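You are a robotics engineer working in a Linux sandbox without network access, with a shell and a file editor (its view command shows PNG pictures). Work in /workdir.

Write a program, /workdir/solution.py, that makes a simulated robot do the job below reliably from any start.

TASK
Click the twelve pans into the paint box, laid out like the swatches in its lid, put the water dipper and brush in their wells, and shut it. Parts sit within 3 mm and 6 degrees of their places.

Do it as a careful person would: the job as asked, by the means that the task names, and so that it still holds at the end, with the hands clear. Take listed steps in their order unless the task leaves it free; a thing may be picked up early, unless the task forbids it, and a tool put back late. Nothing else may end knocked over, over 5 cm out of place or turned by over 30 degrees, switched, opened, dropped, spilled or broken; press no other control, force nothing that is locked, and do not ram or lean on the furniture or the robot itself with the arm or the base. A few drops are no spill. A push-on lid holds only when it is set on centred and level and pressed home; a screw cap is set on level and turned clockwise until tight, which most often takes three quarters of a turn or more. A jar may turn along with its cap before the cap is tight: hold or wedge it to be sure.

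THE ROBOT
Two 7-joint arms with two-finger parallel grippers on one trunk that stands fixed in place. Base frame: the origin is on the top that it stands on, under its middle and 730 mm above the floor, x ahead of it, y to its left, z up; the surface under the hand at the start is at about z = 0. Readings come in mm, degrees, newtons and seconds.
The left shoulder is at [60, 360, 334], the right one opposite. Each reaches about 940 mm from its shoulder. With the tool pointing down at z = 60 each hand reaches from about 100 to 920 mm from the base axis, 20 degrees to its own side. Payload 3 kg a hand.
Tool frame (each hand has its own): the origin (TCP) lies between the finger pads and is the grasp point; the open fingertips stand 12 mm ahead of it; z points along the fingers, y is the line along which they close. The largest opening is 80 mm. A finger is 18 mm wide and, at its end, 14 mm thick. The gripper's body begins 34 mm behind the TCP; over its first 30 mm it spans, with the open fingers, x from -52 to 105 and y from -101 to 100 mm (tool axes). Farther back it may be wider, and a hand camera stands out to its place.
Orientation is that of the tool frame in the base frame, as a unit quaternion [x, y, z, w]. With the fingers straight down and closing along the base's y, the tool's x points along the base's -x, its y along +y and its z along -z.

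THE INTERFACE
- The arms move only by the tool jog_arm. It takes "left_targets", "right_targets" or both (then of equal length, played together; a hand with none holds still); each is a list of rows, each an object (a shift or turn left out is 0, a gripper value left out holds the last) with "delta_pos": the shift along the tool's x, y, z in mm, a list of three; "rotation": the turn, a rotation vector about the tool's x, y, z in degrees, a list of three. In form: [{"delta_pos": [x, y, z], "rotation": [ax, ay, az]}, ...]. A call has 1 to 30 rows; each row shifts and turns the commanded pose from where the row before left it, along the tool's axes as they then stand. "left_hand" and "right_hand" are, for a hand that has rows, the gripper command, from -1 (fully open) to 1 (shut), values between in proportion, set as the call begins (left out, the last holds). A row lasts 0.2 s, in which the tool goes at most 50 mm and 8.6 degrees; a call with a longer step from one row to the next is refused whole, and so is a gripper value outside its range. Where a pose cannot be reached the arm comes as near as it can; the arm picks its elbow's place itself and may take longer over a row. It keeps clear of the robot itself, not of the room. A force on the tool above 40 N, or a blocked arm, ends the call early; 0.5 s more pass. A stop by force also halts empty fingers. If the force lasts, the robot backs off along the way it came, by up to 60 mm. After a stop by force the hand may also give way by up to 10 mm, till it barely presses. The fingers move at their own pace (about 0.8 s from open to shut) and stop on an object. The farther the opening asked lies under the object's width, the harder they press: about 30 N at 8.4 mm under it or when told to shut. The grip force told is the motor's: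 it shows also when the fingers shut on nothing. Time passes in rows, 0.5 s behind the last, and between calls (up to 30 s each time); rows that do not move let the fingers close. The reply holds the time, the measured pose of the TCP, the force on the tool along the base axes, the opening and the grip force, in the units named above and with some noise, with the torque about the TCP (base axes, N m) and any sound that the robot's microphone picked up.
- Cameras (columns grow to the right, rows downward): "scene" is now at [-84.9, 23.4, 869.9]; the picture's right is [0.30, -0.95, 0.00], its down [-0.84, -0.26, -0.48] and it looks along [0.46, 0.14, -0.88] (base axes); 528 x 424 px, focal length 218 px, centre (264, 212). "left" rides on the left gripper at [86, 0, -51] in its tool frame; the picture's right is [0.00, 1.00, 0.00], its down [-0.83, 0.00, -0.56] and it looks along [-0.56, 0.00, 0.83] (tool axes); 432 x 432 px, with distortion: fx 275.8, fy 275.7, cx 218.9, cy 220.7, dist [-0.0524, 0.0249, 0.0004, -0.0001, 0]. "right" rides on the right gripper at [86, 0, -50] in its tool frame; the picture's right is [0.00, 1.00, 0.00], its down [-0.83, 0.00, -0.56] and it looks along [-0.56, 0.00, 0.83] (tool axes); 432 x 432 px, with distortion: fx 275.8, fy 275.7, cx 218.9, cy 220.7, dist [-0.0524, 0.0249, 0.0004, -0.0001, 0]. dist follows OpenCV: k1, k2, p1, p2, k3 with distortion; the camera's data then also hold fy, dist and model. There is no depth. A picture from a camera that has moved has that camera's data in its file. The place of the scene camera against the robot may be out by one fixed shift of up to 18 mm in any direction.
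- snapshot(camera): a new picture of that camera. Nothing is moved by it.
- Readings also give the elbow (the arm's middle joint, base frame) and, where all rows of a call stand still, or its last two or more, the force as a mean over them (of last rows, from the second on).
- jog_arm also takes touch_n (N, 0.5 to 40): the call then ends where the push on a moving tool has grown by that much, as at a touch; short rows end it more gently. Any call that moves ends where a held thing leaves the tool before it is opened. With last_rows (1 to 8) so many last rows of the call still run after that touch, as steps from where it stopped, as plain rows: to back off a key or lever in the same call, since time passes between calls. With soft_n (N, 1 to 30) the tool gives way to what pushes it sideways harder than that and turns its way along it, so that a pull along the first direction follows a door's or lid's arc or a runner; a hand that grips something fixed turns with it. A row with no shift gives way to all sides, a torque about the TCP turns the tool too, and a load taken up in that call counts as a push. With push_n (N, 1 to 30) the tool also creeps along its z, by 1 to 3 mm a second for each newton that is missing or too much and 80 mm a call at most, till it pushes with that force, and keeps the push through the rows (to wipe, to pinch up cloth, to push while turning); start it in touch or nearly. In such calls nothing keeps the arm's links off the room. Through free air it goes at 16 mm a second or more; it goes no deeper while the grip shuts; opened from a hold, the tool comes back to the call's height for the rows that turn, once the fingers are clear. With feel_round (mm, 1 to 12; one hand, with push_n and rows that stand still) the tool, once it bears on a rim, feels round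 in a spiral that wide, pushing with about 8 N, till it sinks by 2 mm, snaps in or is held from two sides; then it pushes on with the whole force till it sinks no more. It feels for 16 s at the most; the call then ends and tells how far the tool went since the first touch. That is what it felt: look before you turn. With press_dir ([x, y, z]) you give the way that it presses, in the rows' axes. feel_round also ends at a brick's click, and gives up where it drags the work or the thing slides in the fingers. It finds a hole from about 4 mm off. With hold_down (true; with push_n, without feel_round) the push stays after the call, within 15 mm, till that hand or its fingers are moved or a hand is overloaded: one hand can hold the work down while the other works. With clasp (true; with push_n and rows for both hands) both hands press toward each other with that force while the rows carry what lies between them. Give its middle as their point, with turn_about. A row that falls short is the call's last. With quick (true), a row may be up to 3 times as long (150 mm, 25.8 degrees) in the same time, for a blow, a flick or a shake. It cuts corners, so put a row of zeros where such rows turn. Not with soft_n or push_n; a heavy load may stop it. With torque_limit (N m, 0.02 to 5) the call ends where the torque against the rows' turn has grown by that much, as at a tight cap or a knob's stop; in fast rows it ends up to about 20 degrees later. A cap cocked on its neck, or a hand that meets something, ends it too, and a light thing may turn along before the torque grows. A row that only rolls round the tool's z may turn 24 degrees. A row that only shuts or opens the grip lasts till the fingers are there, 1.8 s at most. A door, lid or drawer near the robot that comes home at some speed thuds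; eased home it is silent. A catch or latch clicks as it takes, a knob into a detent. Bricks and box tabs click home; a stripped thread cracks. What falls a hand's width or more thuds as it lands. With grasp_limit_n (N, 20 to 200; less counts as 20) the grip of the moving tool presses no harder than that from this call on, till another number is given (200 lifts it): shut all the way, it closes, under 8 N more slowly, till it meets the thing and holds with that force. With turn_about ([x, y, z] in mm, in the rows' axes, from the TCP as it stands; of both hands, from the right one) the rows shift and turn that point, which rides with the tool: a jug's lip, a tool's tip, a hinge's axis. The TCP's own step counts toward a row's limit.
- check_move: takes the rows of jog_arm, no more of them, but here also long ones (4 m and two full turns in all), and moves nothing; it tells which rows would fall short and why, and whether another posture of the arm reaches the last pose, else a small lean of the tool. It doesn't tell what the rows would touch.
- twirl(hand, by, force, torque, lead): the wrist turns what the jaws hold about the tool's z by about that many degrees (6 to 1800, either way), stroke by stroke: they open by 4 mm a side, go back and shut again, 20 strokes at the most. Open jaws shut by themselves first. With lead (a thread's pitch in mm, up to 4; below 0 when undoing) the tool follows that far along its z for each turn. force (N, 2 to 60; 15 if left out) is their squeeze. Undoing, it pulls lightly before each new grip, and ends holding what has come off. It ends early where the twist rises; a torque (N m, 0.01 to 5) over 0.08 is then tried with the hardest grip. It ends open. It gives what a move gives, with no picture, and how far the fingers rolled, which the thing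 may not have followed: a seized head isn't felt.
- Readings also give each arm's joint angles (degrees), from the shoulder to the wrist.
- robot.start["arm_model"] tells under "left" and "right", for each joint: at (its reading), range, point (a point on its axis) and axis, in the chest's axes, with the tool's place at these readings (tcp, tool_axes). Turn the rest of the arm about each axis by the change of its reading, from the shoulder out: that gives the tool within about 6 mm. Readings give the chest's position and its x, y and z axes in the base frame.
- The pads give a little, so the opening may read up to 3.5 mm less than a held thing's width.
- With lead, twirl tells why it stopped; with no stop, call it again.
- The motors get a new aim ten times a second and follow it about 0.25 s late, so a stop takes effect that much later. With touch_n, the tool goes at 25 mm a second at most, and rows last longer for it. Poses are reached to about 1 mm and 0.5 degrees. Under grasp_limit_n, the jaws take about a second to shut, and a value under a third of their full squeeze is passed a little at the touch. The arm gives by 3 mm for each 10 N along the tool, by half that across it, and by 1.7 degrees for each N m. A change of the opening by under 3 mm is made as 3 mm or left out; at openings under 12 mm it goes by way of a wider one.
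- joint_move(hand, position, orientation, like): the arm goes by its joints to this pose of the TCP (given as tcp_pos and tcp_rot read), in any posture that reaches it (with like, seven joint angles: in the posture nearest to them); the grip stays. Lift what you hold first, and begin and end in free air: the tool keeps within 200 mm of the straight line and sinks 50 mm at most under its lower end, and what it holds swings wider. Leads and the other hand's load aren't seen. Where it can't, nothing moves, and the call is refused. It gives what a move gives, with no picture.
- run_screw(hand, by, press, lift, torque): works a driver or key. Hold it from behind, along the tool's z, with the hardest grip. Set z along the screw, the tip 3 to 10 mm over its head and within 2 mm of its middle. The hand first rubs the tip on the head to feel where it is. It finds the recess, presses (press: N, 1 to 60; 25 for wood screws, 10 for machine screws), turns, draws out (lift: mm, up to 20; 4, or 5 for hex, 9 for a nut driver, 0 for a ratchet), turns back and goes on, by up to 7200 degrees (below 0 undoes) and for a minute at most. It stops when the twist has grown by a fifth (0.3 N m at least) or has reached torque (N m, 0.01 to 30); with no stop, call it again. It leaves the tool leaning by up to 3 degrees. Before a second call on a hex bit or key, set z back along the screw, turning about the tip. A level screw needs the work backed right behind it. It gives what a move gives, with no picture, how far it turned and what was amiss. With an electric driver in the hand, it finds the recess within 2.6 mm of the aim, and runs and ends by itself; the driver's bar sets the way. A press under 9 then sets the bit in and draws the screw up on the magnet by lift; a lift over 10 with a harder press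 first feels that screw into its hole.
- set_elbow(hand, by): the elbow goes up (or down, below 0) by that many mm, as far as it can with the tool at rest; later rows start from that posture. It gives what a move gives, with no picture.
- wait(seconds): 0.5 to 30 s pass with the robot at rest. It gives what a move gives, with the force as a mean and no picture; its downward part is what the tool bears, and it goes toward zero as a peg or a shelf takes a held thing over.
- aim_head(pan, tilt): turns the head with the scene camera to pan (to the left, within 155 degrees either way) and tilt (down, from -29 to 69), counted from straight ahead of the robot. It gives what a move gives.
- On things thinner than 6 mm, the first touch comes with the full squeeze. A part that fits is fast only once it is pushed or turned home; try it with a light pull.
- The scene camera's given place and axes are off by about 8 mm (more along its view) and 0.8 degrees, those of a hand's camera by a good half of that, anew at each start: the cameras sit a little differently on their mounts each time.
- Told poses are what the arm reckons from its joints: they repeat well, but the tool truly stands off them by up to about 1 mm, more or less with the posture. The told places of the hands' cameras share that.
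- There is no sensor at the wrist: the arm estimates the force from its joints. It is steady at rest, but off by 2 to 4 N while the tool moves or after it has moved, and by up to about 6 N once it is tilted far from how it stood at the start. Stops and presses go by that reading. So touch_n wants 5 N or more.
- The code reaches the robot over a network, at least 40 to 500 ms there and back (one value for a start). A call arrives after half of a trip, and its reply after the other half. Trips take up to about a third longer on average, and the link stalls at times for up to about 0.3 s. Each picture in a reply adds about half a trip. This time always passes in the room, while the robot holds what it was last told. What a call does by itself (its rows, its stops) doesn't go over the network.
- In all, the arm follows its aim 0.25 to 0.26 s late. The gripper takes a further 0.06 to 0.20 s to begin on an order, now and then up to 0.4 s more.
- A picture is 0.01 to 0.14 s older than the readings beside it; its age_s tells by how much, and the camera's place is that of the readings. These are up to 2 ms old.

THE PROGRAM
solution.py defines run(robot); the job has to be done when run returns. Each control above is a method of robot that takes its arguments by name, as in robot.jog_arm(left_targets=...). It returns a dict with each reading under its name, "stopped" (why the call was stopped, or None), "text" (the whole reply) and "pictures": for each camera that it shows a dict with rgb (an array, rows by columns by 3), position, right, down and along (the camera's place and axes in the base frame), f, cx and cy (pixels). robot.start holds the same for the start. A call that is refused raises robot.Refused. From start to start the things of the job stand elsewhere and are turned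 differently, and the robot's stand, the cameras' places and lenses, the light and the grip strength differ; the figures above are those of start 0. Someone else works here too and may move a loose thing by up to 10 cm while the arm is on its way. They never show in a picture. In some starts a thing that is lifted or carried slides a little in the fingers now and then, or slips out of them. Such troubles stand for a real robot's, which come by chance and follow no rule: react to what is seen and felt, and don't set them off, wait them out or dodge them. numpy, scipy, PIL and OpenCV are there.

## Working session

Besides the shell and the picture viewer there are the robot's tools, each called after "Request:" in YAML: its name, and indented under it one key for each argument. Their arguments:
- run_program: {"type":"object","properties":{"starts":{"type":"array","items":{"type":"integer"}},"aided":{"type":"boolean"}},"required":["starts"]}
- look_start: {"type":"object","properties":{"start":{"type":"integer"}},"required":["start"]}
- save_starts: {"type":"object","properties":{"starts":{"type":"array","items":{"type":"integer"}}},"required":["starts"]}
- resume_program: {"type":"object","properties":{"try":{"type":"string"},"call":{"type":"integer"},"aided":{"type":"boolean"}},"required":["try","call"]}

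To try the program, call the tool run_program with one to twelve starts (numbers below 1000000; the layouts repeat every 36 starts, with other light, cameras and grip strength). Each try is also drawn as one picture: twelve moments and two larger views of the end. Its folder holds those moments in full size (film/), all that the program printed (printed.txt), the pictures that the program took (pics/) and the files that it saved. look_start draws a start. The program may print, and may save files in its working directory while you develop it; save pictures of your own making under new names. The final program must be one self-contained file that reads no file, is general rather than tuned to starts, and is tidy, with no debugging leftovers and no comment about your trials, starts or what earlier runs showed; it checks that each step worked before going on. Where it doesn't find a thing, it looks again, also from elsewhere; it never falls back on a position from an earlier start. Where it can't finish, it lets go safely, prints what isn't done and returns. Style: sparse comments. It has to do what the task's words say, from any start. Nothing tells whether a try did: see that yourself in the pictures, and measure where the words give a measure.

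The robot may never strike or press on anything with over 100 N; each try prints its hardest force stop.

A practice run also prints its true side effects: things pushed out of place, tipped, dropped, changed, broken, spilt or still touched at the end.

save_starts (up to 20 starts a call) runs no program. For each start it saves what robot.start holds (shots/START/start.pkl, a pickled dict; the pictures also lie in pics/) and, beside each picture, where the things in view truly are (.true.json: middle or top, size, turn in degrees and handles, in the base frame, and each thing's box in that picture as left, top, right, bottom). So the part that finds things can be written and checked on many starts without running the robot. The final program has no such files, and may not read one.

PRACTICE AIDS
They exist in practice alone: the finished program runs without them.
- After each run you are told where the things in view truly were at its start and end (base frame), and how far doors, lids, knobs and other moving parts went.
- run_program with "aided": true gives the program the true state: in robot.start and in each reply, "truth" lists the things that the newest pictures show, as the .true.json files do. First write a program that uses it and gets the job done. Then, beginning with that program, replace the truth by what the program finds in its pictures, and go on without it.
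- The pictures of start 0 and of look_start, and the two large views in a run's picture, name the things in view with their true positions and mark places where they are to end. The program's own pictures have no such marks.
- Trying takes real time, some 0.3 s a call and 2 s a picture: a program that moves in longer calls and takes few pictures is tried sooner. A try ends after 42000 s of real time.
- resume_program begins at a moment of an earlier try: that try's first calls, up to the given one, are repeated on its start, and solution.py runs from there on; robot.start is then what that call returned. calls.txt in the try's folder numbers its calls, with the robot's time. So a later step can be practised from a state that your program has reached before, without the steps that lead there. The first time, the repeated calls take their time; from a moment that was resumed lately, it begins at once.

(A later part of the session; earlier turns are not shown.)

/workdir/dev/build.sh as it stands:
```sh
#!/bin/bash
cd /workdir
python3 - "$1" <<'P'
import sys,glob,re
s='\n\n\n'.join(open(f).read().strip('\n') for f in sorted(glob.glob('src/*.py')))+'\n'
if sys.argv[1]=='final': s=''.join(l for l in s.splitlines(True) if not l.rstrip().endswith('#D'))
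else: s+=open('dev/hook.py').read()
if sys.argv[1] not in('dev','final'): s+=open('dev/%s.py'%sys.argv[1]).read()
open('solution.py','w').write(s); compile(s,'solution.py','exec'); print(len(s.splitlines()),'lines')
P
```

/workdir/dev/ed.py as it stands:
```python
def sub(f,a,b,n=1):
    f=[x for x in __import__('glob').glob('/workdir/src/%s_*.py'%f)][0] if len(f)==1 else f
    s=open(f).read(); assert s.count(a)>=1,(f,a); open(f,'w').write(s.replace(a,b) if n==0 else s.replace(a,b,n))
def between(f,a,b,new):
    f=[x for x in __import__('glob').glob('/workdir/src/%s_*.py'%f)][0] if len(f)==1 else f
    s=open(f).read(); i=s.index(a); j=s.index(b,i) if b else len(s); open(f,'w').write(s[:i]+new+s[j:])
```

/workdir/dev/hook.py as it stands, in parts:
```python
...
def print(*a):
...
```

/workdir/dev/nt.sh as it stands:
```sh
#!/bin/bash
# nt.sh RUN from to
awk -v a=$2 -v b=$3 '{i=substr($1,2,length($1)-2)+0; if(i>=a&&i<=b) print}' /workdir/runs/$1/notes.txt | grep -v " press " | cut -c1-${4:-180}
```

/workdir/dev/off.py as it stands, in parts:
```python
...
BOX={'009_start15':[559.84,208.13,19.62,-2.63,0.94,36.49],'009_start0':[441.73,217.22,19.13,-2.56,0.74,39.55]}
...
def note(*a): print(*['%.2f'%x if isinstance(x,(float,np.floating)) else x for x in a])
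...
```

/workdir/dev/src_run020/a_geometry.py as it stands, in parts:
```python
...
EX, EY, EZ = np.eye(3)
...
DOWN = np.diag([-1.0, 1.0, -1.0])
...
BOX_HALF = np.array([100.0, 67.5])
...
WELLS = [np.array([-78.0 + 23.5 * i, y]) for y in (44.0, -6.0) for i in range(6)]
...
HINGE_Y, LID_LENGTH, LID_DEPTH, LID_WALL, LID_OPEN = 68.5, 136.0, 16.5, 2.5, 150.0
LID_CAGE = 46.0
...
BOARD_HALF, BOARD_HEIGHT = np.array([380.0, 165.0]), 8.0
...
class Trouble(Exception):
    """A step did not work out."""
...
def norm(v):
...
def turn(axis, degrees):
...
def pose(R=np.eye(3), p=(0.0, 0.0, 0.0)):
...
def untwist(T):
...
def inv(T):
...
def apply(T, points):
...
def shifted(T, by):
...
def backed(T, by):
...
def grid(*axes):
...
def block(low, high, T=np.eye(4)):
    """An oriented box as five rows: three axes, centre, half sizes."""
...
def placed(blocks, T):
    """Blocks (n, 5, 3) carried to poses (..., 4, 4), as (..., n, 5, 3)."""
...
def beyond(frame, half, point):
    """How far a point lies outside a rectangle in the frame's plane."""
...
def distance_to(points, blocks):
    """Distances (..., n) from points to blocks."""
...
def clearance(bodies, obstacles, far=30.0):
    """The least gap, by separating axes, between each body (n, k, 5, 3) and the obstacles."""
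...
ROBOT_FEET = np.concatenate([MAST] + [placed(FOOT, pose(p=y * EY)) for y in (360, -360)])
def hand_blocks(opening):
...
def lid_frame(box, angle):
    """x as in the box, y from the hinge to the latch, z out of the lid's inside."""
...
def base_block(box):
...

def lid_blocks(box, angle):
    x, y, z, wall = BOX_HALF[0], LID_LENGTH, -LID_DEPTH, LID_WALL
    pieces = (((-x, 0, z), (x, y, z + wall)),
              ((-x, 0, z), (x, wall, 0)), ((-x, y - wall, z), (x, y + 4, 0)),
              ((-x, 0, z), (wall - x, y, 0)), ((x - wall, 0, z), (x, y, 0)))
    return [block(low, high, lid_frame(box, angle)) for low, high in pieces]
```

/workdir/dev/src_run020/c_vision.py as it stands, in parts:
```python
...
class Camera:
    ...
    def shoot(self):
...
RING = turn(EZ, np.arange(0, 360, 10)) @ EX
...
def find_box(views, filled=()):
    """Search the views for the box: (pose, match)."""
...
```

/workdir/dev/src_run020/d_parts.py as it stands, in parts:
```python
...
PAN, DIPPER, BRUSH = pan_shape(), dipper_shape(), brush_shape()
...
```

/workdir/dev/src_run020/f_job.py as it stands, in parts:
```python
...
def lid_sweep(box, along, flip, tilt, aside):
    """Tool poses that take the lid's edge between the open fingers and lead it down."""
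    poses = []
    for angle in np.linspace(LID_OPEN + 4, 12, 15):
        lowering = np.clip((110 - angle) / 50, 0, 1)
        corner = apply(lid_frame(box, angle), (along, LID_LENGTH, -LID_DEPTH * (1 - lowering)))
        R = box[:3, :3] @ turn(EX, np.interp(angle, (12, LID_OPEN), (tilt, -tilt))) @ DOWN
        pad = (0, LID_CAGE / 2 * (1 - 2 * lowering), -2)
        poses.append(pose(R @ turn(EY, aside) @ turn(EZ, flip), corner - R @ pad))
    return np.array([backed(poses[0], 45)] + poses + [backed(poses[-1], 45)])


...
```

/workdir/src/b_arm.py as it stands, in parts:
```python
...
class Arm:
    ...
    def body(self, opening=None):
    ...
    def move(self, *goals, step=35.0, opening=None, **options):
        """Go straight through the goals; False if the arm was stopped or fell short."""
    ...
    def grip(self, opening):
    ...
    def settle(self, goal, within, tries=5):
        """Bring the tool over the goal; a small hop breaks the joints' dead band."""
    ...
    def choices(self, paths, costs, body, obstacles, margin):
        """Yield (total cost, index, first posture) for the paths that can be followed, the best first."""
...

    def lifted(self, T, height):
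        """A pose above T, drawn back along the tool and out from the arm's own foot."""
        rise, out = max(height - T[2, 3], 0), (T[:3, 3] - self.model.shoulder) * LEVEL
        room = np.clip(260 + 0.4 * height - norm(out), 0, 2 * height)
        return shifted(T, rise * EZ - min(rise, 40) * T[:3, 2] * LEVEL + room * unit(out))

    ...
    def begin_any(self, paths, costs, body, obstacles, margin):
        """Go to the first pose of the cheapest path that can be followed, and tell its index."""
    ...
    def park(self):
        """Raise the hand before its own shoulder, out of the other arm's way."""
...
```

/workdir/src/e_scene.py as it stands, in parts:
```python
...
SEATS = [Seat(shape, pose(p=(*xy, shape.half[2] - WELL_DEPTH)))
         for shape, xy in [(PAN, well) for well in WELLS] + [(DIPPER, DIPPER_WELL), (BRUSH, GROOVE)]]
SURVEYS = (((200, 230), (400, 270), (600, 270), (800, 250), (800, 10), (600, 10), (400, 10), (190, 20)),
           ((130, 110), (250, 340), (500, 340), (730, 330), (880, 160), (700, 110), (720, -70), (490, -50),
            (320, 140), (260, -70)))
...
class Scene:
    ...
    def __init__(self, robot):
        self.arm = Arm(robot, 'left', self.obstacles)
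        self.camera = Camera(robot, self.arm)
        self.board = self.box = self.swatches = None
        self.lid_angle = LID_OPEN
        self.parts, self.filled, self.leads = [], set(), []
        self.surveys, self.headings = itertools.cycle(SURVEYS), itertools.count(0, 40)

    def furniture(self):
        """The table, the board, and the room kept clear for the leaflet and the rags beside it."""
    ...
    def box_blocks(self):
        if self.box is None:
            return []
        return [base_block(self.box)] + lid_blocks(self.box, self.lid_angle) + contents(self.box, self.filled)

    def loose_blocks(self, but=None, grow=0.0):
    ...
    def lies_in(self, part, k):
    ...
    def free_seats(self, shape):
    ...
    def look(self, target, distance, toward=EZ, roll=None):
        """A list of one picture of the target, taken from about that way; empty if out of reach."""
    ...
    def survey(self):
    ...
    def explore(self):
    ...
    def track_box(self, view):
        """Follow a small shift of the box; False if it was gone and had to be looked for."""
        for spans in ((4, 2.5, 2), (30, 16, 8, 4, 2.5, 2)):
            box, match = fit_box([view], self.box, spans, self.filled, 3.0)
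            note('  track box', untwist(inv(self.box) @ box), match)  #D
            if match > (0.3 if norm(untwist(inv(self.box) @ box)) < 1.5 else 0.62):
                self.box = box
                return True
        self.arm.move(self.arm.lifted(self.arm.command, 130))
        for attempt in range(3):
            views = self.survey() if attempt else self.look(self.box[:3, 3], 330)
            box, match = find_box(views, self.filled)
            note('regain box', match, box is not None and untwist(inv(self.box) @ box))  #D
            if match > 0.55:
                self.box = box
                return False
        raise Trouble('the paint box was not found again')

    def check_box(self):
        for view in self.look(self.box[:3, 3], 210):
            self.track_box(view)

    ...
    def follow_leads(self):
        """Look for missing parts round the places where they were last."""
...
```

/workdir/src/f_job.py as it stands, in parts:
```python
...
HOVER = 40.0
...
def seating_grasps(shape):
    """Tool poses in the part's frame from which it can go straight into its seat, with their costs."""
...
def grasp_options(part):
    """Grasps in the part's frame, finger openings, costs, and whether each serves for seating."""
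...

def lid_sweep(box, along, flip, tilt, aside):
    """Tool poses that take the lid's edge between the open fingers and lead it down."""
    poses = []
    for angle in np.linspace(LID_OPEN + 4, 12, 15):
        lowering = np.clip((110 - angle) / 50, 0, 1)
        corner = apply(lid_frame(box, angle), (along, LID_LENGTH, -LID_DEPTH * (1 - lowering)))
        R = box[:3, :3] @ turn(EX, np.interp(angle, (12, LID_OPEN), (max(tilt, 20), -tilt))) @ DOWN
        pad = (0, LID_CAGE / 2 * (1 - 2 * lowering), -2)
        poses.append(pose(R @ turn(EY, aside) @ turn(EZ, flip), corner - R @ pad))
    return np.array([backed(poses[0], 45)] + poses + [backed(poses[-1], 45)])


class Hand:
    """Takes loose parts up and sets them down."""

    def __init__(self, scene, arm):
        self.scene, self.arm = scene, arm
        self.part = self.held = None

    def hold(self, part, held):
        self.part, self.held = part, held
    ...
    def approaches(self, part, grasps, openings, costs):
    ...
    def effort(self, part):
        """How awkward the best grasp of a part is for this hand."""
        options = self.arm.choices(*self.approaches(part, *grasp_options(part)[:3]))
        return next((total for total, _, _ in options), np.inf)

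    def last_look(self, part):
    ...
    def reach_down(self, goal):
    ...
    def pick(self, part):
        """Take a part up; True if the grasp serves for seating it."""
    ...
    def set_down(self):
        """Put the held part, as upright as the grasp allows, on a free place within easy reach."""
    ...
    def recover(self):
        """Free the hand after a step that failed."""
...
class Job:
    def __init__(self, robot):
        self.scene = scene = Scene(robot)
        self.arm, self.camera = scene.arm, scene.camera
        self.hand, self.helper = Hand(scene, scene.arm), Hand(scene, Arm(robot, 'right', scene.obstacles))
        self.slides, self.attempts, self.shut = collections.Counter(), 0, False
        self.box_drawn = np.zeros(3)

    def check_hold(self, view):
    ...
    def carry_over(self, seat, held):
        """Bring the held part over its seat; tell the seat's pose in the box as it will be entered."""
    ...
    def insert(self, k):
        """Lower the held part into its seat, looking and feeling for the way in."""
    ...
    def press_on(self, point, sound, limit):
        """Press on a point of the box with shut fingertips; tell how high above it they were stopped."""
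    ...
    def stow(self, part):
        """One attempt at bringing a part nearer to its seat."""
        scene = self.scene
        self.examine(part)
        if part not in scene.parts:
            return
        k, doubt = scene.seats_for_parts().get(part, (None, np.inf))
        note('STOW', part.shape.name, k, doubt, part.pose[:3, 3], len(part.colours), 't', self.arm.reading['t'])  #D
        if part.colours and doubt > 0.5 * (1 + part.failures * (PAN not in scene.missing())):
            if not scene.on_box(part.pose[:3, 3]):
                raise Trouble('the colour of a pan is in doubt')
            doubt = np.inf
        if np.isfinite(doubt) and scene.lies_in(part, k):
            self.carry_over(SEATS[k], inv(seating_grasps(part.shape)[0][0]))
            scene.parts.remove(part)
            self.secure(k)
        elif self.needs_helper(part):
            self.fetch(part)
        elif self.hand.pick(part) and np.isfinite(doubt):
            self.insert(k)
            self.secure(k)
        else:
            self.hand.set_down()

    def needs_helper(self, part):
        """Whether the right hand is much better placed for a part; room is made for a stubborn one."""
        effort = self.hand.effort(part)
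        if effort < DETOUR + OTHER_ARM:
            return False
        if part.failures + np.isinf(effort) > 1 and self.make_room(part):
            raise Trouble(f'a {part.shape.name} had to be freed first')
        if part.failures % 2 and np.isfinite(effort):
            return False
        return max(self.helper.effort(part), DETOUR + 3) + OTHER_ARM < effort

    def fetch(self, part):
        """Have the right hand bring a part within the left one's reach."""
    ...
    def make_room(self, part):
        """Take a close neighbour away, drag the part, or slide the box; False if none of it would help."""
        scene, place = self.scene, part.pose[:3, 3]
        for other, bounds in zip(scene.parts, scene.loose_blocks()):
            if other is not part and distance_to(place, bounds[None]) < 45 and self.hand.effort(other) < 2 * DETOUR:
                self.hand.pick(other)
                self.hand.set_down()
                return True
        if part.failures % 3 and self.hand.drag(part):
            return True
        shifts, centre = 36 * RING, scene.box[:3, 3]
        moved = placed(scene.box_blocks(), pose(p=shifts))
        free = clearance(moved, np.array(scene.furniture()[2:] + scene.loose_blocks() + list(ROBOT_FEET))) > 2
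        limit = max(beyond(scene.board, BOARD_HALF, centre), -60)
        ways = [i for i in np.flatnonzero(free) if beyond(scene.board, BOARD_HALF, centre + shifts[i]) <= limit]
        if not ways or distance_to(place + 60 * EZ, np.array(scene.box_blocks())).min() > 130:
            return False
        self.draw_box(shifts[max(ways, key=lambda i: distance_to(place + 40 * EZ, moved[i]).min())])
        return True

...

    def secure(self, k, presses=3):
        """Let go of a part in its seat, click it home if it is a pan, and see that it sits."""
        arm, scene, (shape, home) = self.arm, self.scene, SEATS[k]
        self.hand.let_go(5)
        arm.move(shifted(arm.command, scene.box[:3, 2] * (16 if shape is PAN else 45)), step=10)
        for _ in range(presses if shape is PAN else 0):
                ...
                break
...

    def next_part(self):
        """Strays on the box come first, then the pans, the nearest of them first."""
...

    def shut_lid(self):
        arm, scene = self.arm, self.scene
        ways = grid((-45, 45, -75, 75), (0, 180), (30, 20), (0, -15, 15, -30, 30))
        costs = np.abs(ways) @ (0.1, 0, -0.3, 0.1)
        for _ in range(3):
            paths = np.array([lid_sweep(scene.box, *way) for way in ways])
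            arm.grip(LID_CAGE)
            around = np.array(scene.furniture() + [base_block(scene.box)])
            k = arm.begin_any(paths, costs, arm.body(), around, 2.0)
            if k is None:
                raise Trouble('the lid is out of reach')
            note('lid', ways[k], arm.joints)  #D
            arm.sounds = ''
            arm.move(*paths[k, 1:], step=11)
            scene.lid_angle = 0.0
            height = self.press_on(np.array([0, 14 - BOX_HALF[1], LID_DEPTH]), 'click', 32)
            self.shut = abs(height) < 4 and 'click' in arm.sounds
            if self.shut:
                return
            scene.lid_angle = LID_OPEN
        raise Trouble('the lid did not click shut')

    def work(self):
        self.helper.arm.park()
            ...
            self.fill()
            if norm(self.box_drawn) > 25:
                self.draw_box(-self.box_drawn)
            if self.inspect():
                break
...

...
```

```bash
cd /workdir && python3 - <<'P'
import sys; sys.path.insert(0,'dev')
from ed import *
sub('f',"(12, LID_OPEN), (max(tilt, 20), -tilt))","(12, LID_OPEN), (tilt, -tilt))")
sub('b',"""    def lifted(self, T, height):""","""    def effort(self, paths, costs, body, obstacles, margin):
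        return next((total for total, _, _ in self.choices(paths, costs, body, obstacles, margin)), np.inf)

    def lifted(self, T, height):""")
sub('f',"""        options = self.arm.choices(*self.approaches(part, *grasp_options(part)[:3]))
        return next((total for total, _, _ in options), np.inf)
""","""        return self.arm.effort(*self.approaches(part, *grasp_options(part)[:3]))
""")
between('f',"def lid_sweep(box,","class Hand:",'''def lid_sweep(along, flip, tilt, aside):
    """Tool poses in the box's frame that take the lid's edge between the open fingers and lead it down."""
    poses = []
    for angle in np.linspace(LID_OPEN + 4, 12, 15):
        lowering = np.clip((110 - angle) / 50, 0, 1)
        corner = apply(lid_frame(np.eye(4), angle), (along, LID_LENGTH, -LID_DEPTH * (1 - lowering)))
        R = turn(EX, np.interp(angle, (12, LID_OPEN), (tilt, -tilt))) @ DOWN
        pad = (0, LID_CAGE / 2 * (1 - 2 * lowering), -2)
        poses.append(pose(R @ turn(EY, aside) @ turn(EZ, flip), corner - R @ pad))
    return np.array([backed(poses[0], 45)] + poses + [backed(poses[-1], 45)])


def lid_sweeps():
    ways = grid((-45, 45, -75, 75), (0, 180), (30, 20), (0, -15, 15, -30, 30))
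    return np.array([lid_sweep(*way) for way in ways]), np.abs(ways) @ (0.1, 0, -0.3, 0.1)


def ways_into(seat):
    """Tool paths in the box's frame that end at a part in its seat, with their costs."""
    grasps, costs = seating_grasps(seat.shape)
    return seat.pose @ np.stack([backed(grasps, HOVER), grasps], 1), costs


''')
between('e',"""        for attempt in range(3):
            views = self.survey() if attempt""","    def check_box(self):",'''        if self.regain_box() or any(self.regain_box(self.survey()) for _ in SURVEYS):
            return False
        raise Trouble('the paint box was not found again')

    def regain_box(self, views=None):
        box, match = find_box(views or self.look(self.box[:3, 3], 330), self.filled)
        note('regain box', match, box is not None and untwist(inv(self.box) @ box))  #D
        if match > 0.55:
            self.box = box
        return match > 0.55

    def box_shifts(self, lengths):
        """The shifts by which the box can be slid without meeting a thing or tipping off the board."""
        shifts = np.concatenate([length * RING[::2] for length in lengths])
        moved = placed(self.box_blocks(), pose(p=shifts + 5 * EZ))
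        free = clearance(moved, np.array(self.furniture() + self.loose_blocks() + list(ROBOT_FEET))) > 2
        now, *then = (beyond(self.board, BOARD_HALF, self.box[:3, 3] + shift) for shift in (0, *shifts))
        return shifts[free & ((now > 0) | (np.array(then) < max(now, -60) + 2))]

''')
between('f',"        shifts, centre = 36 * RING, scene.box[:3, 3]","    def secure(",'''        blocks, shifts = np.array(scene.box_blocks()), scene.box_shifts([36])
        if len(shifts) == 0 or distance_to(place + 60 * EZ, blocks).min() > 130:
            return False
        self.draw_box(shifts[distance_to(place + 40 * EZ - shifts, blocks).min(1).argmax()])
        return True

    def bring_box_to_hand(self, paths, costs):
        """Slide the box, if need be, to where one of the tool paths in its frame can be followed."""
        scene = self.scene

        def effort(shift, margin):
            return self.arm.effort(shifted(scene.box, shift) @ paths, costs + norm(shift) / 10,
                                   hand_blocks(LID_CAGE), np.array(scene.furniture()), margin)

        for _ in range(3):
            if np.isfinite(effort(np.zeros(3), 4.0)):
                return
            shifts = scene.box_shifts([40, 70, 100, 130])
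            efforts = [max(effort(share * shift, 6.0) for share in (0.9, 1)) for shift in shifts]
            if np.isinf(efforts).all():
                return
            self.draw_box(shifts[np.argmin(efforts)])

    def draw_box(self, shift):
        """Slide the box by one of its pans, and click that home again."""
        arm, scene = self.arm, self.scene
        holds = [(k, way) for k in scene.filled if SEATS[k].shape is PAN for way in ways_into(SEATS[k])[0]]
        if not holds:
            return
        paths = np.array([[*scene.box @ way, shifted(scene.box @ way[1], shift)] for _, way in holds])
        costs = [norm(WELLS[k] - (0, 40)) / 10 for k, _ in holds]
        i = arm.begin_any(paths, costs, arm.body(), np.array(scene.furniture()), 1.0)
        if i is None or not scene.track_box(self.camera.shoot()):
            return
        k, (_, grasp) = holds[i]
        goal = scene.box @ grasp
        note('DRAW BOX', shift, k)  #D
        arm.grip(36)
        arm.sounds = ''
        arm.move(backed(goal, 12), step=15)
        arm.settle(backed(goal, 12), 0.5)
        self.hand.reach_down(goal)
        arm.grip(0)
        arm.move(shifted(arm.command, 0.7 * EZ), shifted(arm.command, shift + 0.7 * EZ), step=4.5)
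        scene.box = arm.tool @ inv(grasp)
        self.secure(k, presses=3 if 'pop' in arm.sounds else 1)

''')
sub('f',"        self.box_drawn = np.zeros(3)\n","")
sub('f',"""            if norm(self.box_drawn) > 25:
                self.draw_box(-self.box_drawn)
""","")
between('f',"        if np.isfinite(doubt) and scene.lies_in(part, k):","    def needs_helper(",'''        if k is not None:
            self.bring_box_to_hand(*ways_into(SEATS[k]))
        if np.isfinite(doubt) and scene.lies_in(part, k):
            self.carry_over(SEATS[k], inv(seating_grasps(part.shape)[0][0]))
            scene.parts.remove(part)
            self.secure(k)
        elif self.needs_helper(part):
            self.fetch(part)
        elif self.hand.pick(part) and np.isfinite(doubt):
            self.insert(k)
            self.secure(k)
        else:
            self.hand.set_down()
        if part.shape is PAN and not scene.free_seats(PAN):
            self.bring_box_to_hand(*lid_sweeps())

''')
between('f',"    def shut_lid(self):","    def work(self):",'''    def shut_lid(self):
        arm, scene = self.arm, self.scene
        sweeps, costs = lid_sweeps()
        for attempt in range(3):
            if attempt == 0 or scene.regain_box():
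                self.bring_box_to_hand(sweeps, costs)
            arm.grip(LID_CAGE)
            k = arm.begin_any(scene.box @ sweeps, costs, arm.body(), np.array(scene.furniture()), 2.0)
            if k is None:
                raise Trouble('the lid is out of reach')
            note('lid', k, costs[k], arm.joints)  #D
            arm.sounds = ''
            arm.move(*scene.box @ sweeps[k, 1:], step=11)
            height = self.press_on(np.array([0, 14 - BOX_HALF[1], LID_DEPTH]), 'click', 32)
            self.shut = height < 4 and 'click' in arm.sounds
            if self.shut:
                return
            arm.grip(80)
        raise Trouble('the lid did not click shut')

''')
sub('e',"        self.lid_angle = LID_OPEN\n","")
sub('e',"lid_blocks(self.box, self.lid_angle)","lid_blocks(self.box)")
sub('a',"def lid_blocks(box, angle):","def lid_blocks(box):")
sub('a',"block(low, high, lid_frame(box, angle))","block(low, high, lid_frame(box, LID_OPEN))")
P
grep -n "lid_angle\|box_drawn\|lid_sweep" src/*.py dev/fault.py; cat > /tmp/t.py <<'P'
import sys; sys.path.insert(0,'/workdir/dev')
from off import *
S,C=lid_sweeps()
print(min(clearance(placed(hand_blocks(46),s),base_block(np.eye(4))[None]).min() for s in S), [round(clearance(placed(hand_blocks(46),s),base_block(np.eye(4))[None]).min()) for s in S[:20]])
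P
python3 /tmp/t.py
```

```text
src/f_job.py:90:def lid_sweep(along, flip, tilt, aside):
src/f_job.py:102:def lid_sweeps():
src/f_job.py:104:    return np.array([lid_sweep(*way) for way in ways]), np.abs(ways) @ (0.1, 0, -0.3, 0.1)
src/f_job.py:400:            self.bring_box_to_hand(*lid_sweeps())
src/f_job.py:543:        sweeps, costs = lid_sweeps()
6.421824826616408 [9, 7, 7, 6, 6, 11, 9, 9, 8, 8, 9, 7, 7, 6, 6, 11, 9, 9, 8, 7]
```

```bash
cd /workdir && cat > dev/lidtest.py <<'P'


def _work(self):
    sc=self.scene
    self.helper.arm.park()
    sc.explore()
    def go(shape):
        for _ in range(6):
            if any(SEATS[k].shape is shape for k in sc.filled): return
            sc.follow_leads()
            part=self.next_part() if shape is PAN else [p for p in sc.parts if p.shape is shape][0]
            try: self.stow(part)
            except Trouble as t:
                print(t); part.failures+=1; self.hand.recover(); sc.check_box()
    go(PAN)
    go(BRUSH)
    S=sc.box_shifts([60,90])
    if len(S): self.draw_box(S[(S@(sc.box[:3,1])).argmax()])
    sc.check_box()
    self.shut_lid()
Job.work=_work
P
dev/build.sh lidtest
```

```text
2013 lines
```

Request:
run_program:
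  starts: [56,50,71,38]
  aided: true

```text
start 56: the program ran to its end; ended at 295 s after 215 calls; force stops 0; side effects: none; picture: runs/023_start56/film.png
truly, at the start (base frame, mm): paint box middle [550.0, 100.0, 15.0], turned -180.0 degrees; water dipper middle [263.0, -3.0, 17.0], turned -62.0 degrees; watercolor brush middle [879.0, -12.0, 14.0], turned -42.0 degrees; yellow paint pan middle [390.0, 146.0, 15.0], turned 162.0 degrees; orange paint pan middle [308.0, 257.0, 7.0], turned 31.0 degrees; red paint pan middle [236.0, 144.0, 15.0], turned 52.0 degrees; pink paint pan middle [615.0, 273.0, 7.0], turned 87.0 degrees; purple paint pan middle [226.0, 96.0, 15.0], turned -172.0 degrees; blue paint pan middle [548.0, 246.0, 7.0], turned 48.0 degrees; teal paint pan middle [289.0, 52.0, 15.0], turned 75.0 degrees; green paint pan middle [688.0, 262.0, 7.0], turned -25.0 degrees; beige paint pan middle [915.0, 145.0, 15.0], turned 18.0 degrees; brown paint pan middle [610.0, 202.0, 7.0], turned 124.0 degrees; gray paint pan middle [865.0, 90.0, 15.0], turned -9.0 degrees; black paint pan middle [423.0, 83.0, 15.0], turned 11.0 degrees; paint box lid middle [550.0, -35.0, 46.0], turned to 150.0 degrees (shut 0.0, open 150.0)
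truly, at the end (base frame, mm): paint box middle [553.0, 111.0, 15.0], turned 180.0 degrees; water dipper middle [263.0, -3.0, 17.0], turned -62.0 degrees; watercolor brush middle [553.0, 160.0, 23.0], turned -180.0 degrees; yellow paint pan middle [631.0, 67.0, 24.0], turned 180.0 degrees; orange paint pan middle [308.0, 257.0, 7.0], turned 31.0 degrees; red paint pan middle [236.0, 144.0, 15.0], turned 52.0 degrees; pink paint pan middle [615.0, 273.0, 7.0], turned 87.0 degrees; purple paint pan middle [226.0, 96.0, 15.0], turned -172.0 degrees; blue paint pan middle [548.0, 246.0, 7.0], turned 48.0 degrees; teal paint pan middle [289.0, 52.0, 15.0], turned 75.0 degrees; green paint pan middle [688.0, 262.0, 7.0], turned -25.0 degrees; beige paint pan middle [915.0, 145.0, 15.0], turned 18.0 degrees; brown paint pan middle [610.0, 202.0, 7.0], turned 124.0 degrees; gray paint pan middle [865.0, 90.0, 15.0], turned -9.0 degrees; black paint pan middle [423.0, 83.0, 15.0], turned 11.0 degrees; paint box lid middle [553.0, 112.0, 35.0], turned to -0.0 degrees (shut 0.0, open 150.0)
truly, parts that move: paint box lid turns from 0 (shut) to 150 (open) degrees: 150 at the start, -0 to 150 on the way, -0 at the end
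Not done: 11 pan not in place, 1 dipper not in place.
cpu 24 s, wall 425 s, 216 calls, 30 pictures

start 50: the program ran to its end; ended at 283 s after 206 calls; force stops 0; side effects: none; picture: runs/023_start50/film.png
truly, at the start (base frame, mm): paint box middle [566.0, 133.0, 15.0], turned 9.0 degrees; water dipper middle [267.0, -21.0, 17.0], turned -155.0 degrees; watercolor brush middle [865.0, -46.0, 14.0], turned 63.0 degrees; yellow paint pan middle [393.0, 98.0, 15.0], turned 36.0 degrees; orange paint pan middle [328.0, 142.0, 15.0], turned -122.0 degrees; red paint pan middle [225.0, 131.0, 15.0], turned -26.0 degrees; pink paint pan middle [703.0, 146.0, 15.0], turned -172.0 degrees; purple paint pan middle [218.0, 261.0, 7.0], turned -158.0 degrees; blue paint pan middle [722.0, 83.0, 15.0], turned 171.0 degrees; teal paint pan middle [180.0, 60.0, 15.0], turned -164.0 degrees; green paint pan middle [781.0, 102.0, 15.0], turned 86.0 degrees; beige paint pan middle [906.0, 119.0, 15.0], turned -16.0 degrees; brown paint pan middle [670.0, 304.0, 7.0], turned 38.0 degrees; gray paint pan middle [813.0, 211.0, 7.0], turned -83.0 degrees; black paint pan middle [342.0, 59.0, 15.0], turned 180.0 degrees; paint box lid middle [545.0, 267.0, 44.0], turned to 150.0 degrees (shut 0.0, open 150.0)
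truly, at the end (base frame, mm): paint box middle [507.0, 133.0, 15.0], turned 9.0 degrees; water dipper middle [267.0, -21.0, 17.0], turned -156.0 degrees; watercolor brush middle [515.0, 85.0, 23.0], turned 9.0 degrees; yellow paint pan middle [393.0, 98.0, 15.0], turned 36.0 degrees; orange paint pan middle [328.0, 142.0, 15.0], turned -122.0 degrees; red paint pan middle [225.0, 131.0, 15.0], turned -26.0 degrees; pink paint pan middle [735.0, 122.0, 15.0], turned -174.0 degrees; purple paint pan middle [218.0, 261.0, 7.0], turned -158.0 degrees; blue paint pan middle [539.0, 183.0, 24.0], turned -171.0 degrees; teal paint pan middle [180.0, 60.0, 15.0], turned -164.0 degrees; green paint pan middle [781.0, 102.0, 15.0], turned 86.0 degrees; beige paint pan middle [906.0, 119.0, 15.0], turned -16.0 degrees; brown paint pan middle [670.0, 304.0, 7.0], turned 38.0 degrees; gray paint pan middle [813.0, 211.0, 7.0], turned -83.0 degrees; black paint pan middle [342.0, 59.0, 15.0], turned 180.0 degrees; paint box lid middle [507.0, 132.0, 35.0], turned to -0.0 degrees (shut 0.0, open 150.0)
truly, parts that move: paint box lid turns from 0 (shut) to 150 (open) degrees: 150 at the start, -0 to 150 on the way, -0 at the end
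Not done: 11 pan not in place, 1 dipper not in place.
cpu 23 s, wall 369 s, 207 calls, 30 pictures

start 71: the program ran to its end; ended at 286 s after 205 calls; force stops 0; side effects: none; picture: runs/023_start71/film.png
truly, at the start (base frame, mm): paint box middle [550.0, 150.0, 15.0], turned -180.0 degrees; water dipper middle [323.0, -12.0, 17.0], turned 96.0 degrees; watercolor brush middle [862.0, -14.0, 14.0], turned -130.0 degrees; yellow paint pan middle [357.0, 120.0, 15.0], turned -151.0 degrees; orange paint pan middle [306.0, 194.0, 15.0], turned 178.0 degrees; red paint pan middle [216.0, 164.0, 15.0], turned -131.0 degrees; pink paint pan middle [752.0, 233.0, 12.0], turned -137.0 degrees; purple paint pan middle [218.0, 256.0, 7.0], turned 108.0 degrees; blue paint pan middle [562.0, 370.0, 7.0], turned -89.0 degrees; teal paint pan middle [268.0, 268.0, 7.0], turned 98.0 degrees; green paint pan middle [762.0, 290.0, 7.0], turned 157.0 degrees; beige paint pan middle [917.0, 153.0, 15.0], turned 74.0 degrees; brown paint pan middle [603.0, 291.0, 7.0], turned 103.0 degrees; gray paint pan middle [889.0, 103.0, 15.0], turned 109.0 degrees; black paint pan middle [419.0, 145.0, 15.0], turned 175.0 degrees; paint box lid middle [550.0, 15.0, 46.0], turned to 150.0 degrees (shut 0.0, open 150.0)
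truly, at the end (base frame, mm): paint box middle [553.0, 162.0, 15.0], turned 180.0 degrees; water dipper middle [323.0, -12.0, 17.0], turned 96.0 degrees; watercolor brush middle [553.0, 211.0, 23.0], turned 180.0 degrees; yellow paint pan middle [357.0, 120.0, 15.0], turned -151.0 degrees; orange paint pan middle [306.0, 194.0, 15.0], turned 178.0 degrees; red paint pan middle [216.0, 164.0, 15.0], turned -131.0 degrees; pink paint pan middle [752.0, 234.0, 12.0], turned -137.0 degrees; purple paint pan middle [218.0, 256.0, 7.0], turned 108.0 degrees; blue paint pan middle [562.0, 370.0, 7.0], turned -89.0 degrees; teal paint pan middle [268.0, 268.0, 7.0], turned 98.0 degrees; green paint pan middle [762.0, 290.0, 7.0], turned 157.0 degrees; beige paint pan middle [917.0, 153.0, 15.0], turned 74.0 degrees; brown paint pan middle [603.0, 291.0, 7.0], turned 103.0 degrees; gray paint pan middle [889.0, 103.0, 15.0], turned 109.0 degrees; black paint pan middle [513.0, 168.0, 24.0], turned 180.0 degrees; paint box lid middle [553.0, 163.0, 35.0], turned to -0.0 degrees (shut 0.0, open 150.0)
truly, parts that move: paint box lid turns from 0 (shut) to 150 (open) degrees: 150 at the start, -0 to 150 on the way, -0 at the end
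Not done: 11 pan not in place, 1 dipper not in place.
cpu 22 s, wall 384 s, 206 calls, 29 pictures

start 38: the program ran to its end; ended at 272 s after 203 calls; force stops 0; side effects: none; picture: runs/023_start38/film.png
truly, at the start (base frame, mm): paint box middle [574.0, 199.0, 12.0], turned -6.0 degrees; water dipper middle [293.0, -14.0, 17.0], turned 149.0 degrees; watercolor brush middle [862.0, -39.0, 14.0], turned 28.0 degrees; yellow paint pan middle [612.0, 53.0, 15.0], turned -137.0 degrees; orange paint pan middle [244.0, 278.0, 7.0], turned -160.0 degrees; red paint pan middle [240.0, 50.0, 15.0], turned -37.0 degrees; pink paint pan middle [691.0, 88.0, 15.0], turned -145.0 degrees; purple paint pan middle [174.0, 153.0, 15.0], turned 63.0 degrees; blue paint pan middle [712.0, 307.0, 7.0], turned -160.0 degrees; teal paint pan middle [284.0, 146.0, 15.0], turned -169.0 degrees; green paint pan middle [720.0, 179.0, 13.0], turned 154.0 degrees; beige paint pan middle [851.0, 236.0, 7.0], turned -77.0 degrees; brown paint pan middle [762.0, 90.0, 15.0], turned -71.0 degrees; gray paint pan middle [897.0, 93.0, 15.0], turned -119.0 degrees; black paint pan middle [427.0, 240.0, 7.0], turned 86.0 degrees; paint box leaflet middle [497.0, -296.0, 133.0], turned 177.0 degrees
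truly, at the end (base frame, mm): paint box middle [591.0, 288.0, 7.0], turned -5.0 degrees; water dipper middle [293.0, -14.0, 17.0], turned 149.0 degrees; watercolor brush middle [587.0, 239.0, 15.0], turned -5.0 degrees; yellow paint pan middle [612.0, 53.0, 15.0], turned -137.0 degrees; orange paint pan middle [244.0, 278.0, 7.0], turned -160.0 degrees; red paint pan middle [240.0, 50.0, 15.0], turned -37.0 degrees; pink paint pan middle [691.0, 88.0, 15.0], turned -145.0 degrees; purple paint pan middle [174.0, 153.0, 15.0], turned 63.0 degrees; blue paint pan middle [635.0, 329.0, 16.0], turned 174.0 degrees; teal paint pan middle [284.0, 146.0, 15.0], turned -169.0 degrees; green paint pan middle [720.0, 179.0, 13.0], turned 154.0 degrees; beige paint pan middle [851.0, 236.0, 7.0], turned -77.0 degrees; brown paint pan middle [762.0, 90.0, 15.0], turned -71.0 degrees; gray paint pan middle [897.0, 93.0, 15.0], turned -119.0 degrees; black paint pan middle [427.0, 240.0, 7.0], turned 86.0 degrees; paint box lid middle [591.0, 287.0, 27.0], turned to -0.0 degrees (shut 0.0, open 150.0)
truly, parts that move: paint box lid turns from 0 (shut) to 150 (open) degrees: 150 at the start, -0 to 150 on the way, -0 at the end
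Not done: 11 pan not in place, 1 dipper not in place.
cpu 25 s, wall 354 s, 204 calls, 30 pictures
```

```bash
cd /workdir && for s in 56 50 71 38; do echo == $s; dev/nt.sh 023_start$s 84 220 170 | grep -v "place pan\|place dipper\|track\|above\|touch\|held"; done
```

```text
== 56
[86]   seated 0 [-0.13  0.06  0.    0.09  0.79  0.  ] [74.3   0.68]
[90]   place brush [878.87 -11.55  13.46] tilt 0 ev 212 m 0.60 1 1
[90] STOW brush 13 0.00 [878.87 -11.55  13.46] 0 t 124.20
[92] grasp left FETCH [-54.68   0.    10.47   0.   157.5    0.  ] cost 18.73 lean 22.51 [ 19.6  65.3   4.3  62.5   7.4  31.3 -26.4]
[95]   hover [0.2  0.03 0.16 0.   0.04 0.  ] 0.58 [879.04 -11.66  13.61]
[98]   gripped 11.50 12.50 [-0.2   0.45 -0.32]
[103] set down [340.   145.    15.54] lean -21.00 tilt 1.56
[110]   place brush [340.57 145.01  13.37] tilt 0 ev 114 m 0.56 1 0
[110] STOW brush 13 0.00 [340.57 145.01  13.37] 0 t 156.80
[112] grasp left direct [-14.    0.    9.7 180.   -0.    0. ] cost 0.00 lean 0.01 [ 41.7   8.6  -4.4 161.5   4.3   9.8  33.1]
[118]   hover [-0.3   0.02 -0.09 -0.   -0.14 -0.02] 0.67 [340.87 144.98  13.28]
[121]   gripped 11.50 12.50 [0.03 0.3  0.43]
[138]   seated 13 [-0.1  -0.15  0.96 -0.2  -0.98 -0.16] [104.03   0.42]
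[142] DRAW BOX [-15.63 -88.63   0.  ] 0
[153]   top -0.50 
[168]   seated 0 [-0.15  0.   -0.1   0.06  0.57 -0.28] [75.69  0.73]
[175] DRAW BOX [17.36 98.48  0.  ] 0
[186]   top -0.50 
[200]   seated 0 [-0.14  0.05  0.01  0.21  0.59 -0.07] [74.56  0.7 ]
[205] lid 10 -4.50 [ 51.6  58.2 -10.5  59.8 -12.   84.3  47.7]
[207]    call jog_arm ['heard: click']
[211]   top 0.09 heard: click
[215] PRINT Not done: 11 pan not in place, 1 dipper not in place.
[215] PRINT cpu 24 s, wall 425 s, 216 calls, 30 pictures
== 50
[84]   gripped 29.00 30.00 [-0.01  0.09  0.39]
[104]   top 1.19 
[107]    call jog_arm ['heard: snap']
[112]   seated 5 [ 0.13  0.02  0.14  0.22 -0.74 -0.41] [58.78  0.48]
[115]   place brush [865.32 -46.31  13.74] tilt 0 ev 208 m 0.64 1 1
[115] STOW brush 13 0.00 [865.32 -46.31  13.74] 0 t 148.60
[120] grasp right FETCH [-18.26   0.    11.15 170.45  -0.    57.86] cost 16.13 lean 37.50 [ 28.3  68.8 -20.9  59.4  71.5  43.8  90.7]
[124]   gripped 11.60 12.50 [-0.59  0.3  -0.1 ]
[128] set down [400.   -65.    15.34] lean 39.00 tilt 1.40
[138]   place brush [400.88 -64.54  13.4 ] tilt 0 ev 144 m 0.58 1 0
[138] STOW brush 13 0.00 [400.88 -64.54  13.4 ] 0 t 186.80
[141] grasp left direct [-14.    0.    9.7 180.   -0.    0. ] cost 0.00 lean 0.00 [ 52.5  27.6  -2.2 125.7   2.3  26.9  48.7]
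[144]   hover [-0.21 -0.32  0.15  0.    0.03 -0.16] 0.54 [401.09 -64.22  13.55]
[147]   gripped 11.60 12.50 [0.32 0.33 0.21]
[162]   seated 13 [ 0.12 -0.15  1.12  0.16 -0.71 -0.59] [96.77  0.53]
[166] DRAW BOX [-60.   0.   0.] 5
[177]   top -0.29 
[188]   seated 5 [-0.01  0.04 -0.12  0.15 -0.39  0.04] [82.59  0.79]
[196] lid 20 -4.50 [  1.3  11.5  -4.8 141.9  57.1  38.7 -43.8]
[198]    call jog_arm ['heard: click']
[202]   top -0.68 heard: click
[206] PRINT Not done: 11 pan not in place, 1 dipper not in place.
[206] PRINT cpu 23 s, wall 369 s, 207 calls, 30 pictures
== 71
[85]   place brush [862.92 -13.42  13.82] tilt 0 ev 214 m 0.63 1 1
[85] STOW brush 13 0.00 [862.92 -13.42  13.82] 0 t 113.80
[90] grasp right FETCH [  14.26   -0.     11.15   -0.   -142.5    -0.  ] cost 18.53 lean 37.50 [ 33.4  68.  -18.7  62.5  69.3  30.1 105.5]
[94]   gripped 11.50 12.50 [-0.54 -0.43 -0.08]
[99] set down [222.    45.    15.57] lean 39.00 tilt 1.58
[109]   place brush [222.98  44.65  13.39] tilt 0 ev 105 m 0.57 1 0
[109] STOW brush 13 0.00 [222.98  44.65  13.39] 0 t 153.00
[111] grasp left direct [-14.    0.    9.7 180.   -0.    0. ] cost 0.00 lean 0.00 [ 34.1   9.1  25.2 162.2 -21.8  10.4 -69.6]
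[114]   hover [-0.24 -0.16  0.01  0.   -0.13  0.01] 0.63 [222.85  44.4   13.4 ]
[117]   gripped 11.50 12.50 [-0.06  0.53  0.05]
[131]   seated 13 [-0.54 -0.09  1.4   0.06 -1.16 -0.21] [98.75  0.43]
[135] DRAW BOX [-15.63 -88.63   0.  ] 11
[148]   top -0.10 
[160]   seated 11 [-0.19 -0.05 -0.09  0.1  -0.35 -0.12] [63.65  0.59]
[167] DRAW BOX [17.36 98.48  0.  ] 11
[178]   top -0.10 
[190]   seated 11 [-0.2  -0.02 -0.01  0.18  0.05 -0.1 ] [72.08  0.72]
[195] lid 10 -4.50 [ 48.3  48.9  -8.3  76.5 -16.2  76.1  48.4]
[197]    call jog_arm ['heard: click']
[201]   top 0.23 heard: click
[205] PRINT Not done: 11 pan not in place, 1 dipper not in place.
[205] PRINT cpu 22 s, wall 384 s, 206 calls, 29 pictures
== 38
[101]   top 0.88 
[103]    call jog_arm ['heard: snap']
[108]   seated 5 [ 0.08 -0.   -0.11 -0.05  0.01  0.01] [60.03  0.56]
[111]   place brush [860.97 -39.47  13.64] tilt 0 ev 200 m 0.51 1 1
[111] STOW brush 13 0.00 [860.97 -39.47  13.64] 0 t 141.00
[114] grasp right FETCH [-16.68   0.    10.47   0.   157.5    0.  ] cost 14.93 lean 22.50 [ 29.6  65.3 -12.3  63.9  24.1  30.4 -20.5]
[118]   gripped 11.70 12.50 [ 0.1   0.14 -0.6 ]
[123] set down [520.   -65.    15.63] lean -21.00 tilt 1.63
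[133]   place brush [520.58 -65.12  13.33] tilt 0 ev 134 m 0.53 1 0
[133] STOW brush 13 0.00 [520.58 -65.12  13.33] 0 t 177.70
[135] grasp left direct [-14.    0.    9.7 180.   -0.    0. ] cost 0.00 lean 0.01 [ 43.7  38.   -1.3 106.    1.7  35.8  11.4]
[138]   hover [-0.54 -0.15  0.03  0.   -0.11 -0.01] 0.59 [521.12 -65.27  13.35]
[141]   gripped 11.70 12.50 [-0.24  0.07 -0.34]
[159]   seated 13 [ 0.43 -0.01  0.93 -0.22 -1.01 -0.2 ] [108.26   0.51]
[163] DRAW BOX [15.63 88.63  0.  ] 5
[169]    call jog_arm ['heard: pop']
[174]   top -1.65 heard: pop
[176]    call jog_arm ['heard: snap']
[185] regain box 0.66 [ 1.25  0.36 -4.78  2.97  0.94  0.75]
[185]   seated 5 [-0.04 -0.05 -0.29 -0.02 -1.03 -0.37] [78.57  0.78]
[193] lid 20 -4.50 [-25.3  35.3   7.5 103.1  27.6  58.6 -42.1]
[195]    call jog_arm ['heard: click']
[199]   top -0.95 heard: click
[203] PRINT Not done: 11 pan not in place, 1 dipper not in place.
[203] PRINT cpu 25 s, wall 354 s, 204 calls, 30 pictures
```

```bash
cd /workdir && dev/nt.sh 023_start50 48 84 170 | grep -v "track\|above\|touch\|held" | tail -22; rm -f runs/021_*/log.pkl runs/022_*/log.pkl runs/023_*/log.pkl; dev/build.sh dev
```

```text
[50]   place pan [722.63  83.28  14.94] tilt 0 ev 286 m 0.80 3 0
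[50]   place pan [328.02 141.92  14.58] tilt 0 ev 290 m 0.87 3 0
[50]   place pan [669.69 303.64   6.53] tilt 0 ev 180 m 0.74 2 0
[50]   place pan [703.65 146.55  14.5 ] tilt 0 ev 280 m 0.85 3 0
[50]   place pan [906.55 119.01  14.69] tilt 0 ev 182 m 0.76 2 0
[50]   place dipper [445.05 192.58   8.46] tilt 180 ev 29 m 0.34 3 0
[53]   place pan [722.63  83.14  14.95] tilt 0 ev 391 m 0.81 1 3
[53]   place pan [713.31 139.38  22.97] tilt 90 ev -6 m 0.07 1 3
[53]   place pan [735.42 121.62  14.53] tilt 0 ev 110 m 0.87 1 0
[56]   place pan [781.48 102.3   14.89] tilt 0 ev 382 m 0.87 1 3
[56]   place pan [722.61  83.21  14.98] tilt 0 ev 428 m 0.93 1 3
[56]   place pan [735.34 121.76  14.78] tilt 0 ev 217 m 0.91 1 1
[56] STOW pan 5 0.00 [722.61  83.21  14.98] 5 t 77.30
[59] grasp left FETCH [  0.     0.     7.   127.28 127.28  -0.  ] cost 14.00 lean 0.00 [ 18.5  50.1   5.3  83.6  -5.7  46.6 -72.7]
[62]   hover [ 0.01  0.01  0.05 -0.01 -0.   -0.  ] 0.91 [722.63  83.22  15.03]
[65]   gripped 18.00 19.00 [-0.14 -0.23 -0.25]
[68] set down [610.   -35.    15.24] lean 3.00 tilt 2.83
[76]   place pan [610.83 -35.68  14.56] tilt 0 ev 109 m 0.88 1 0
[76] STOW pan 5 0.00 [610.83 -35.68  14.56] 6 t 100.20
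[78] grasp left direct [  0.   0.  12. 180.  -0.   0.] cost 0.00 lean 0.00 [36.6 43.  -0.9 96.   0.7 41.   4.8]
[81]   hover [-0.03 -0.16  0.48 -0.01 -0.01 -0.1 ] 0.93 [610.94 -35.56  15.04]
[84]   gripped 29.00 30.00 [-0.01  0.09  0.39]
1992 lines
```

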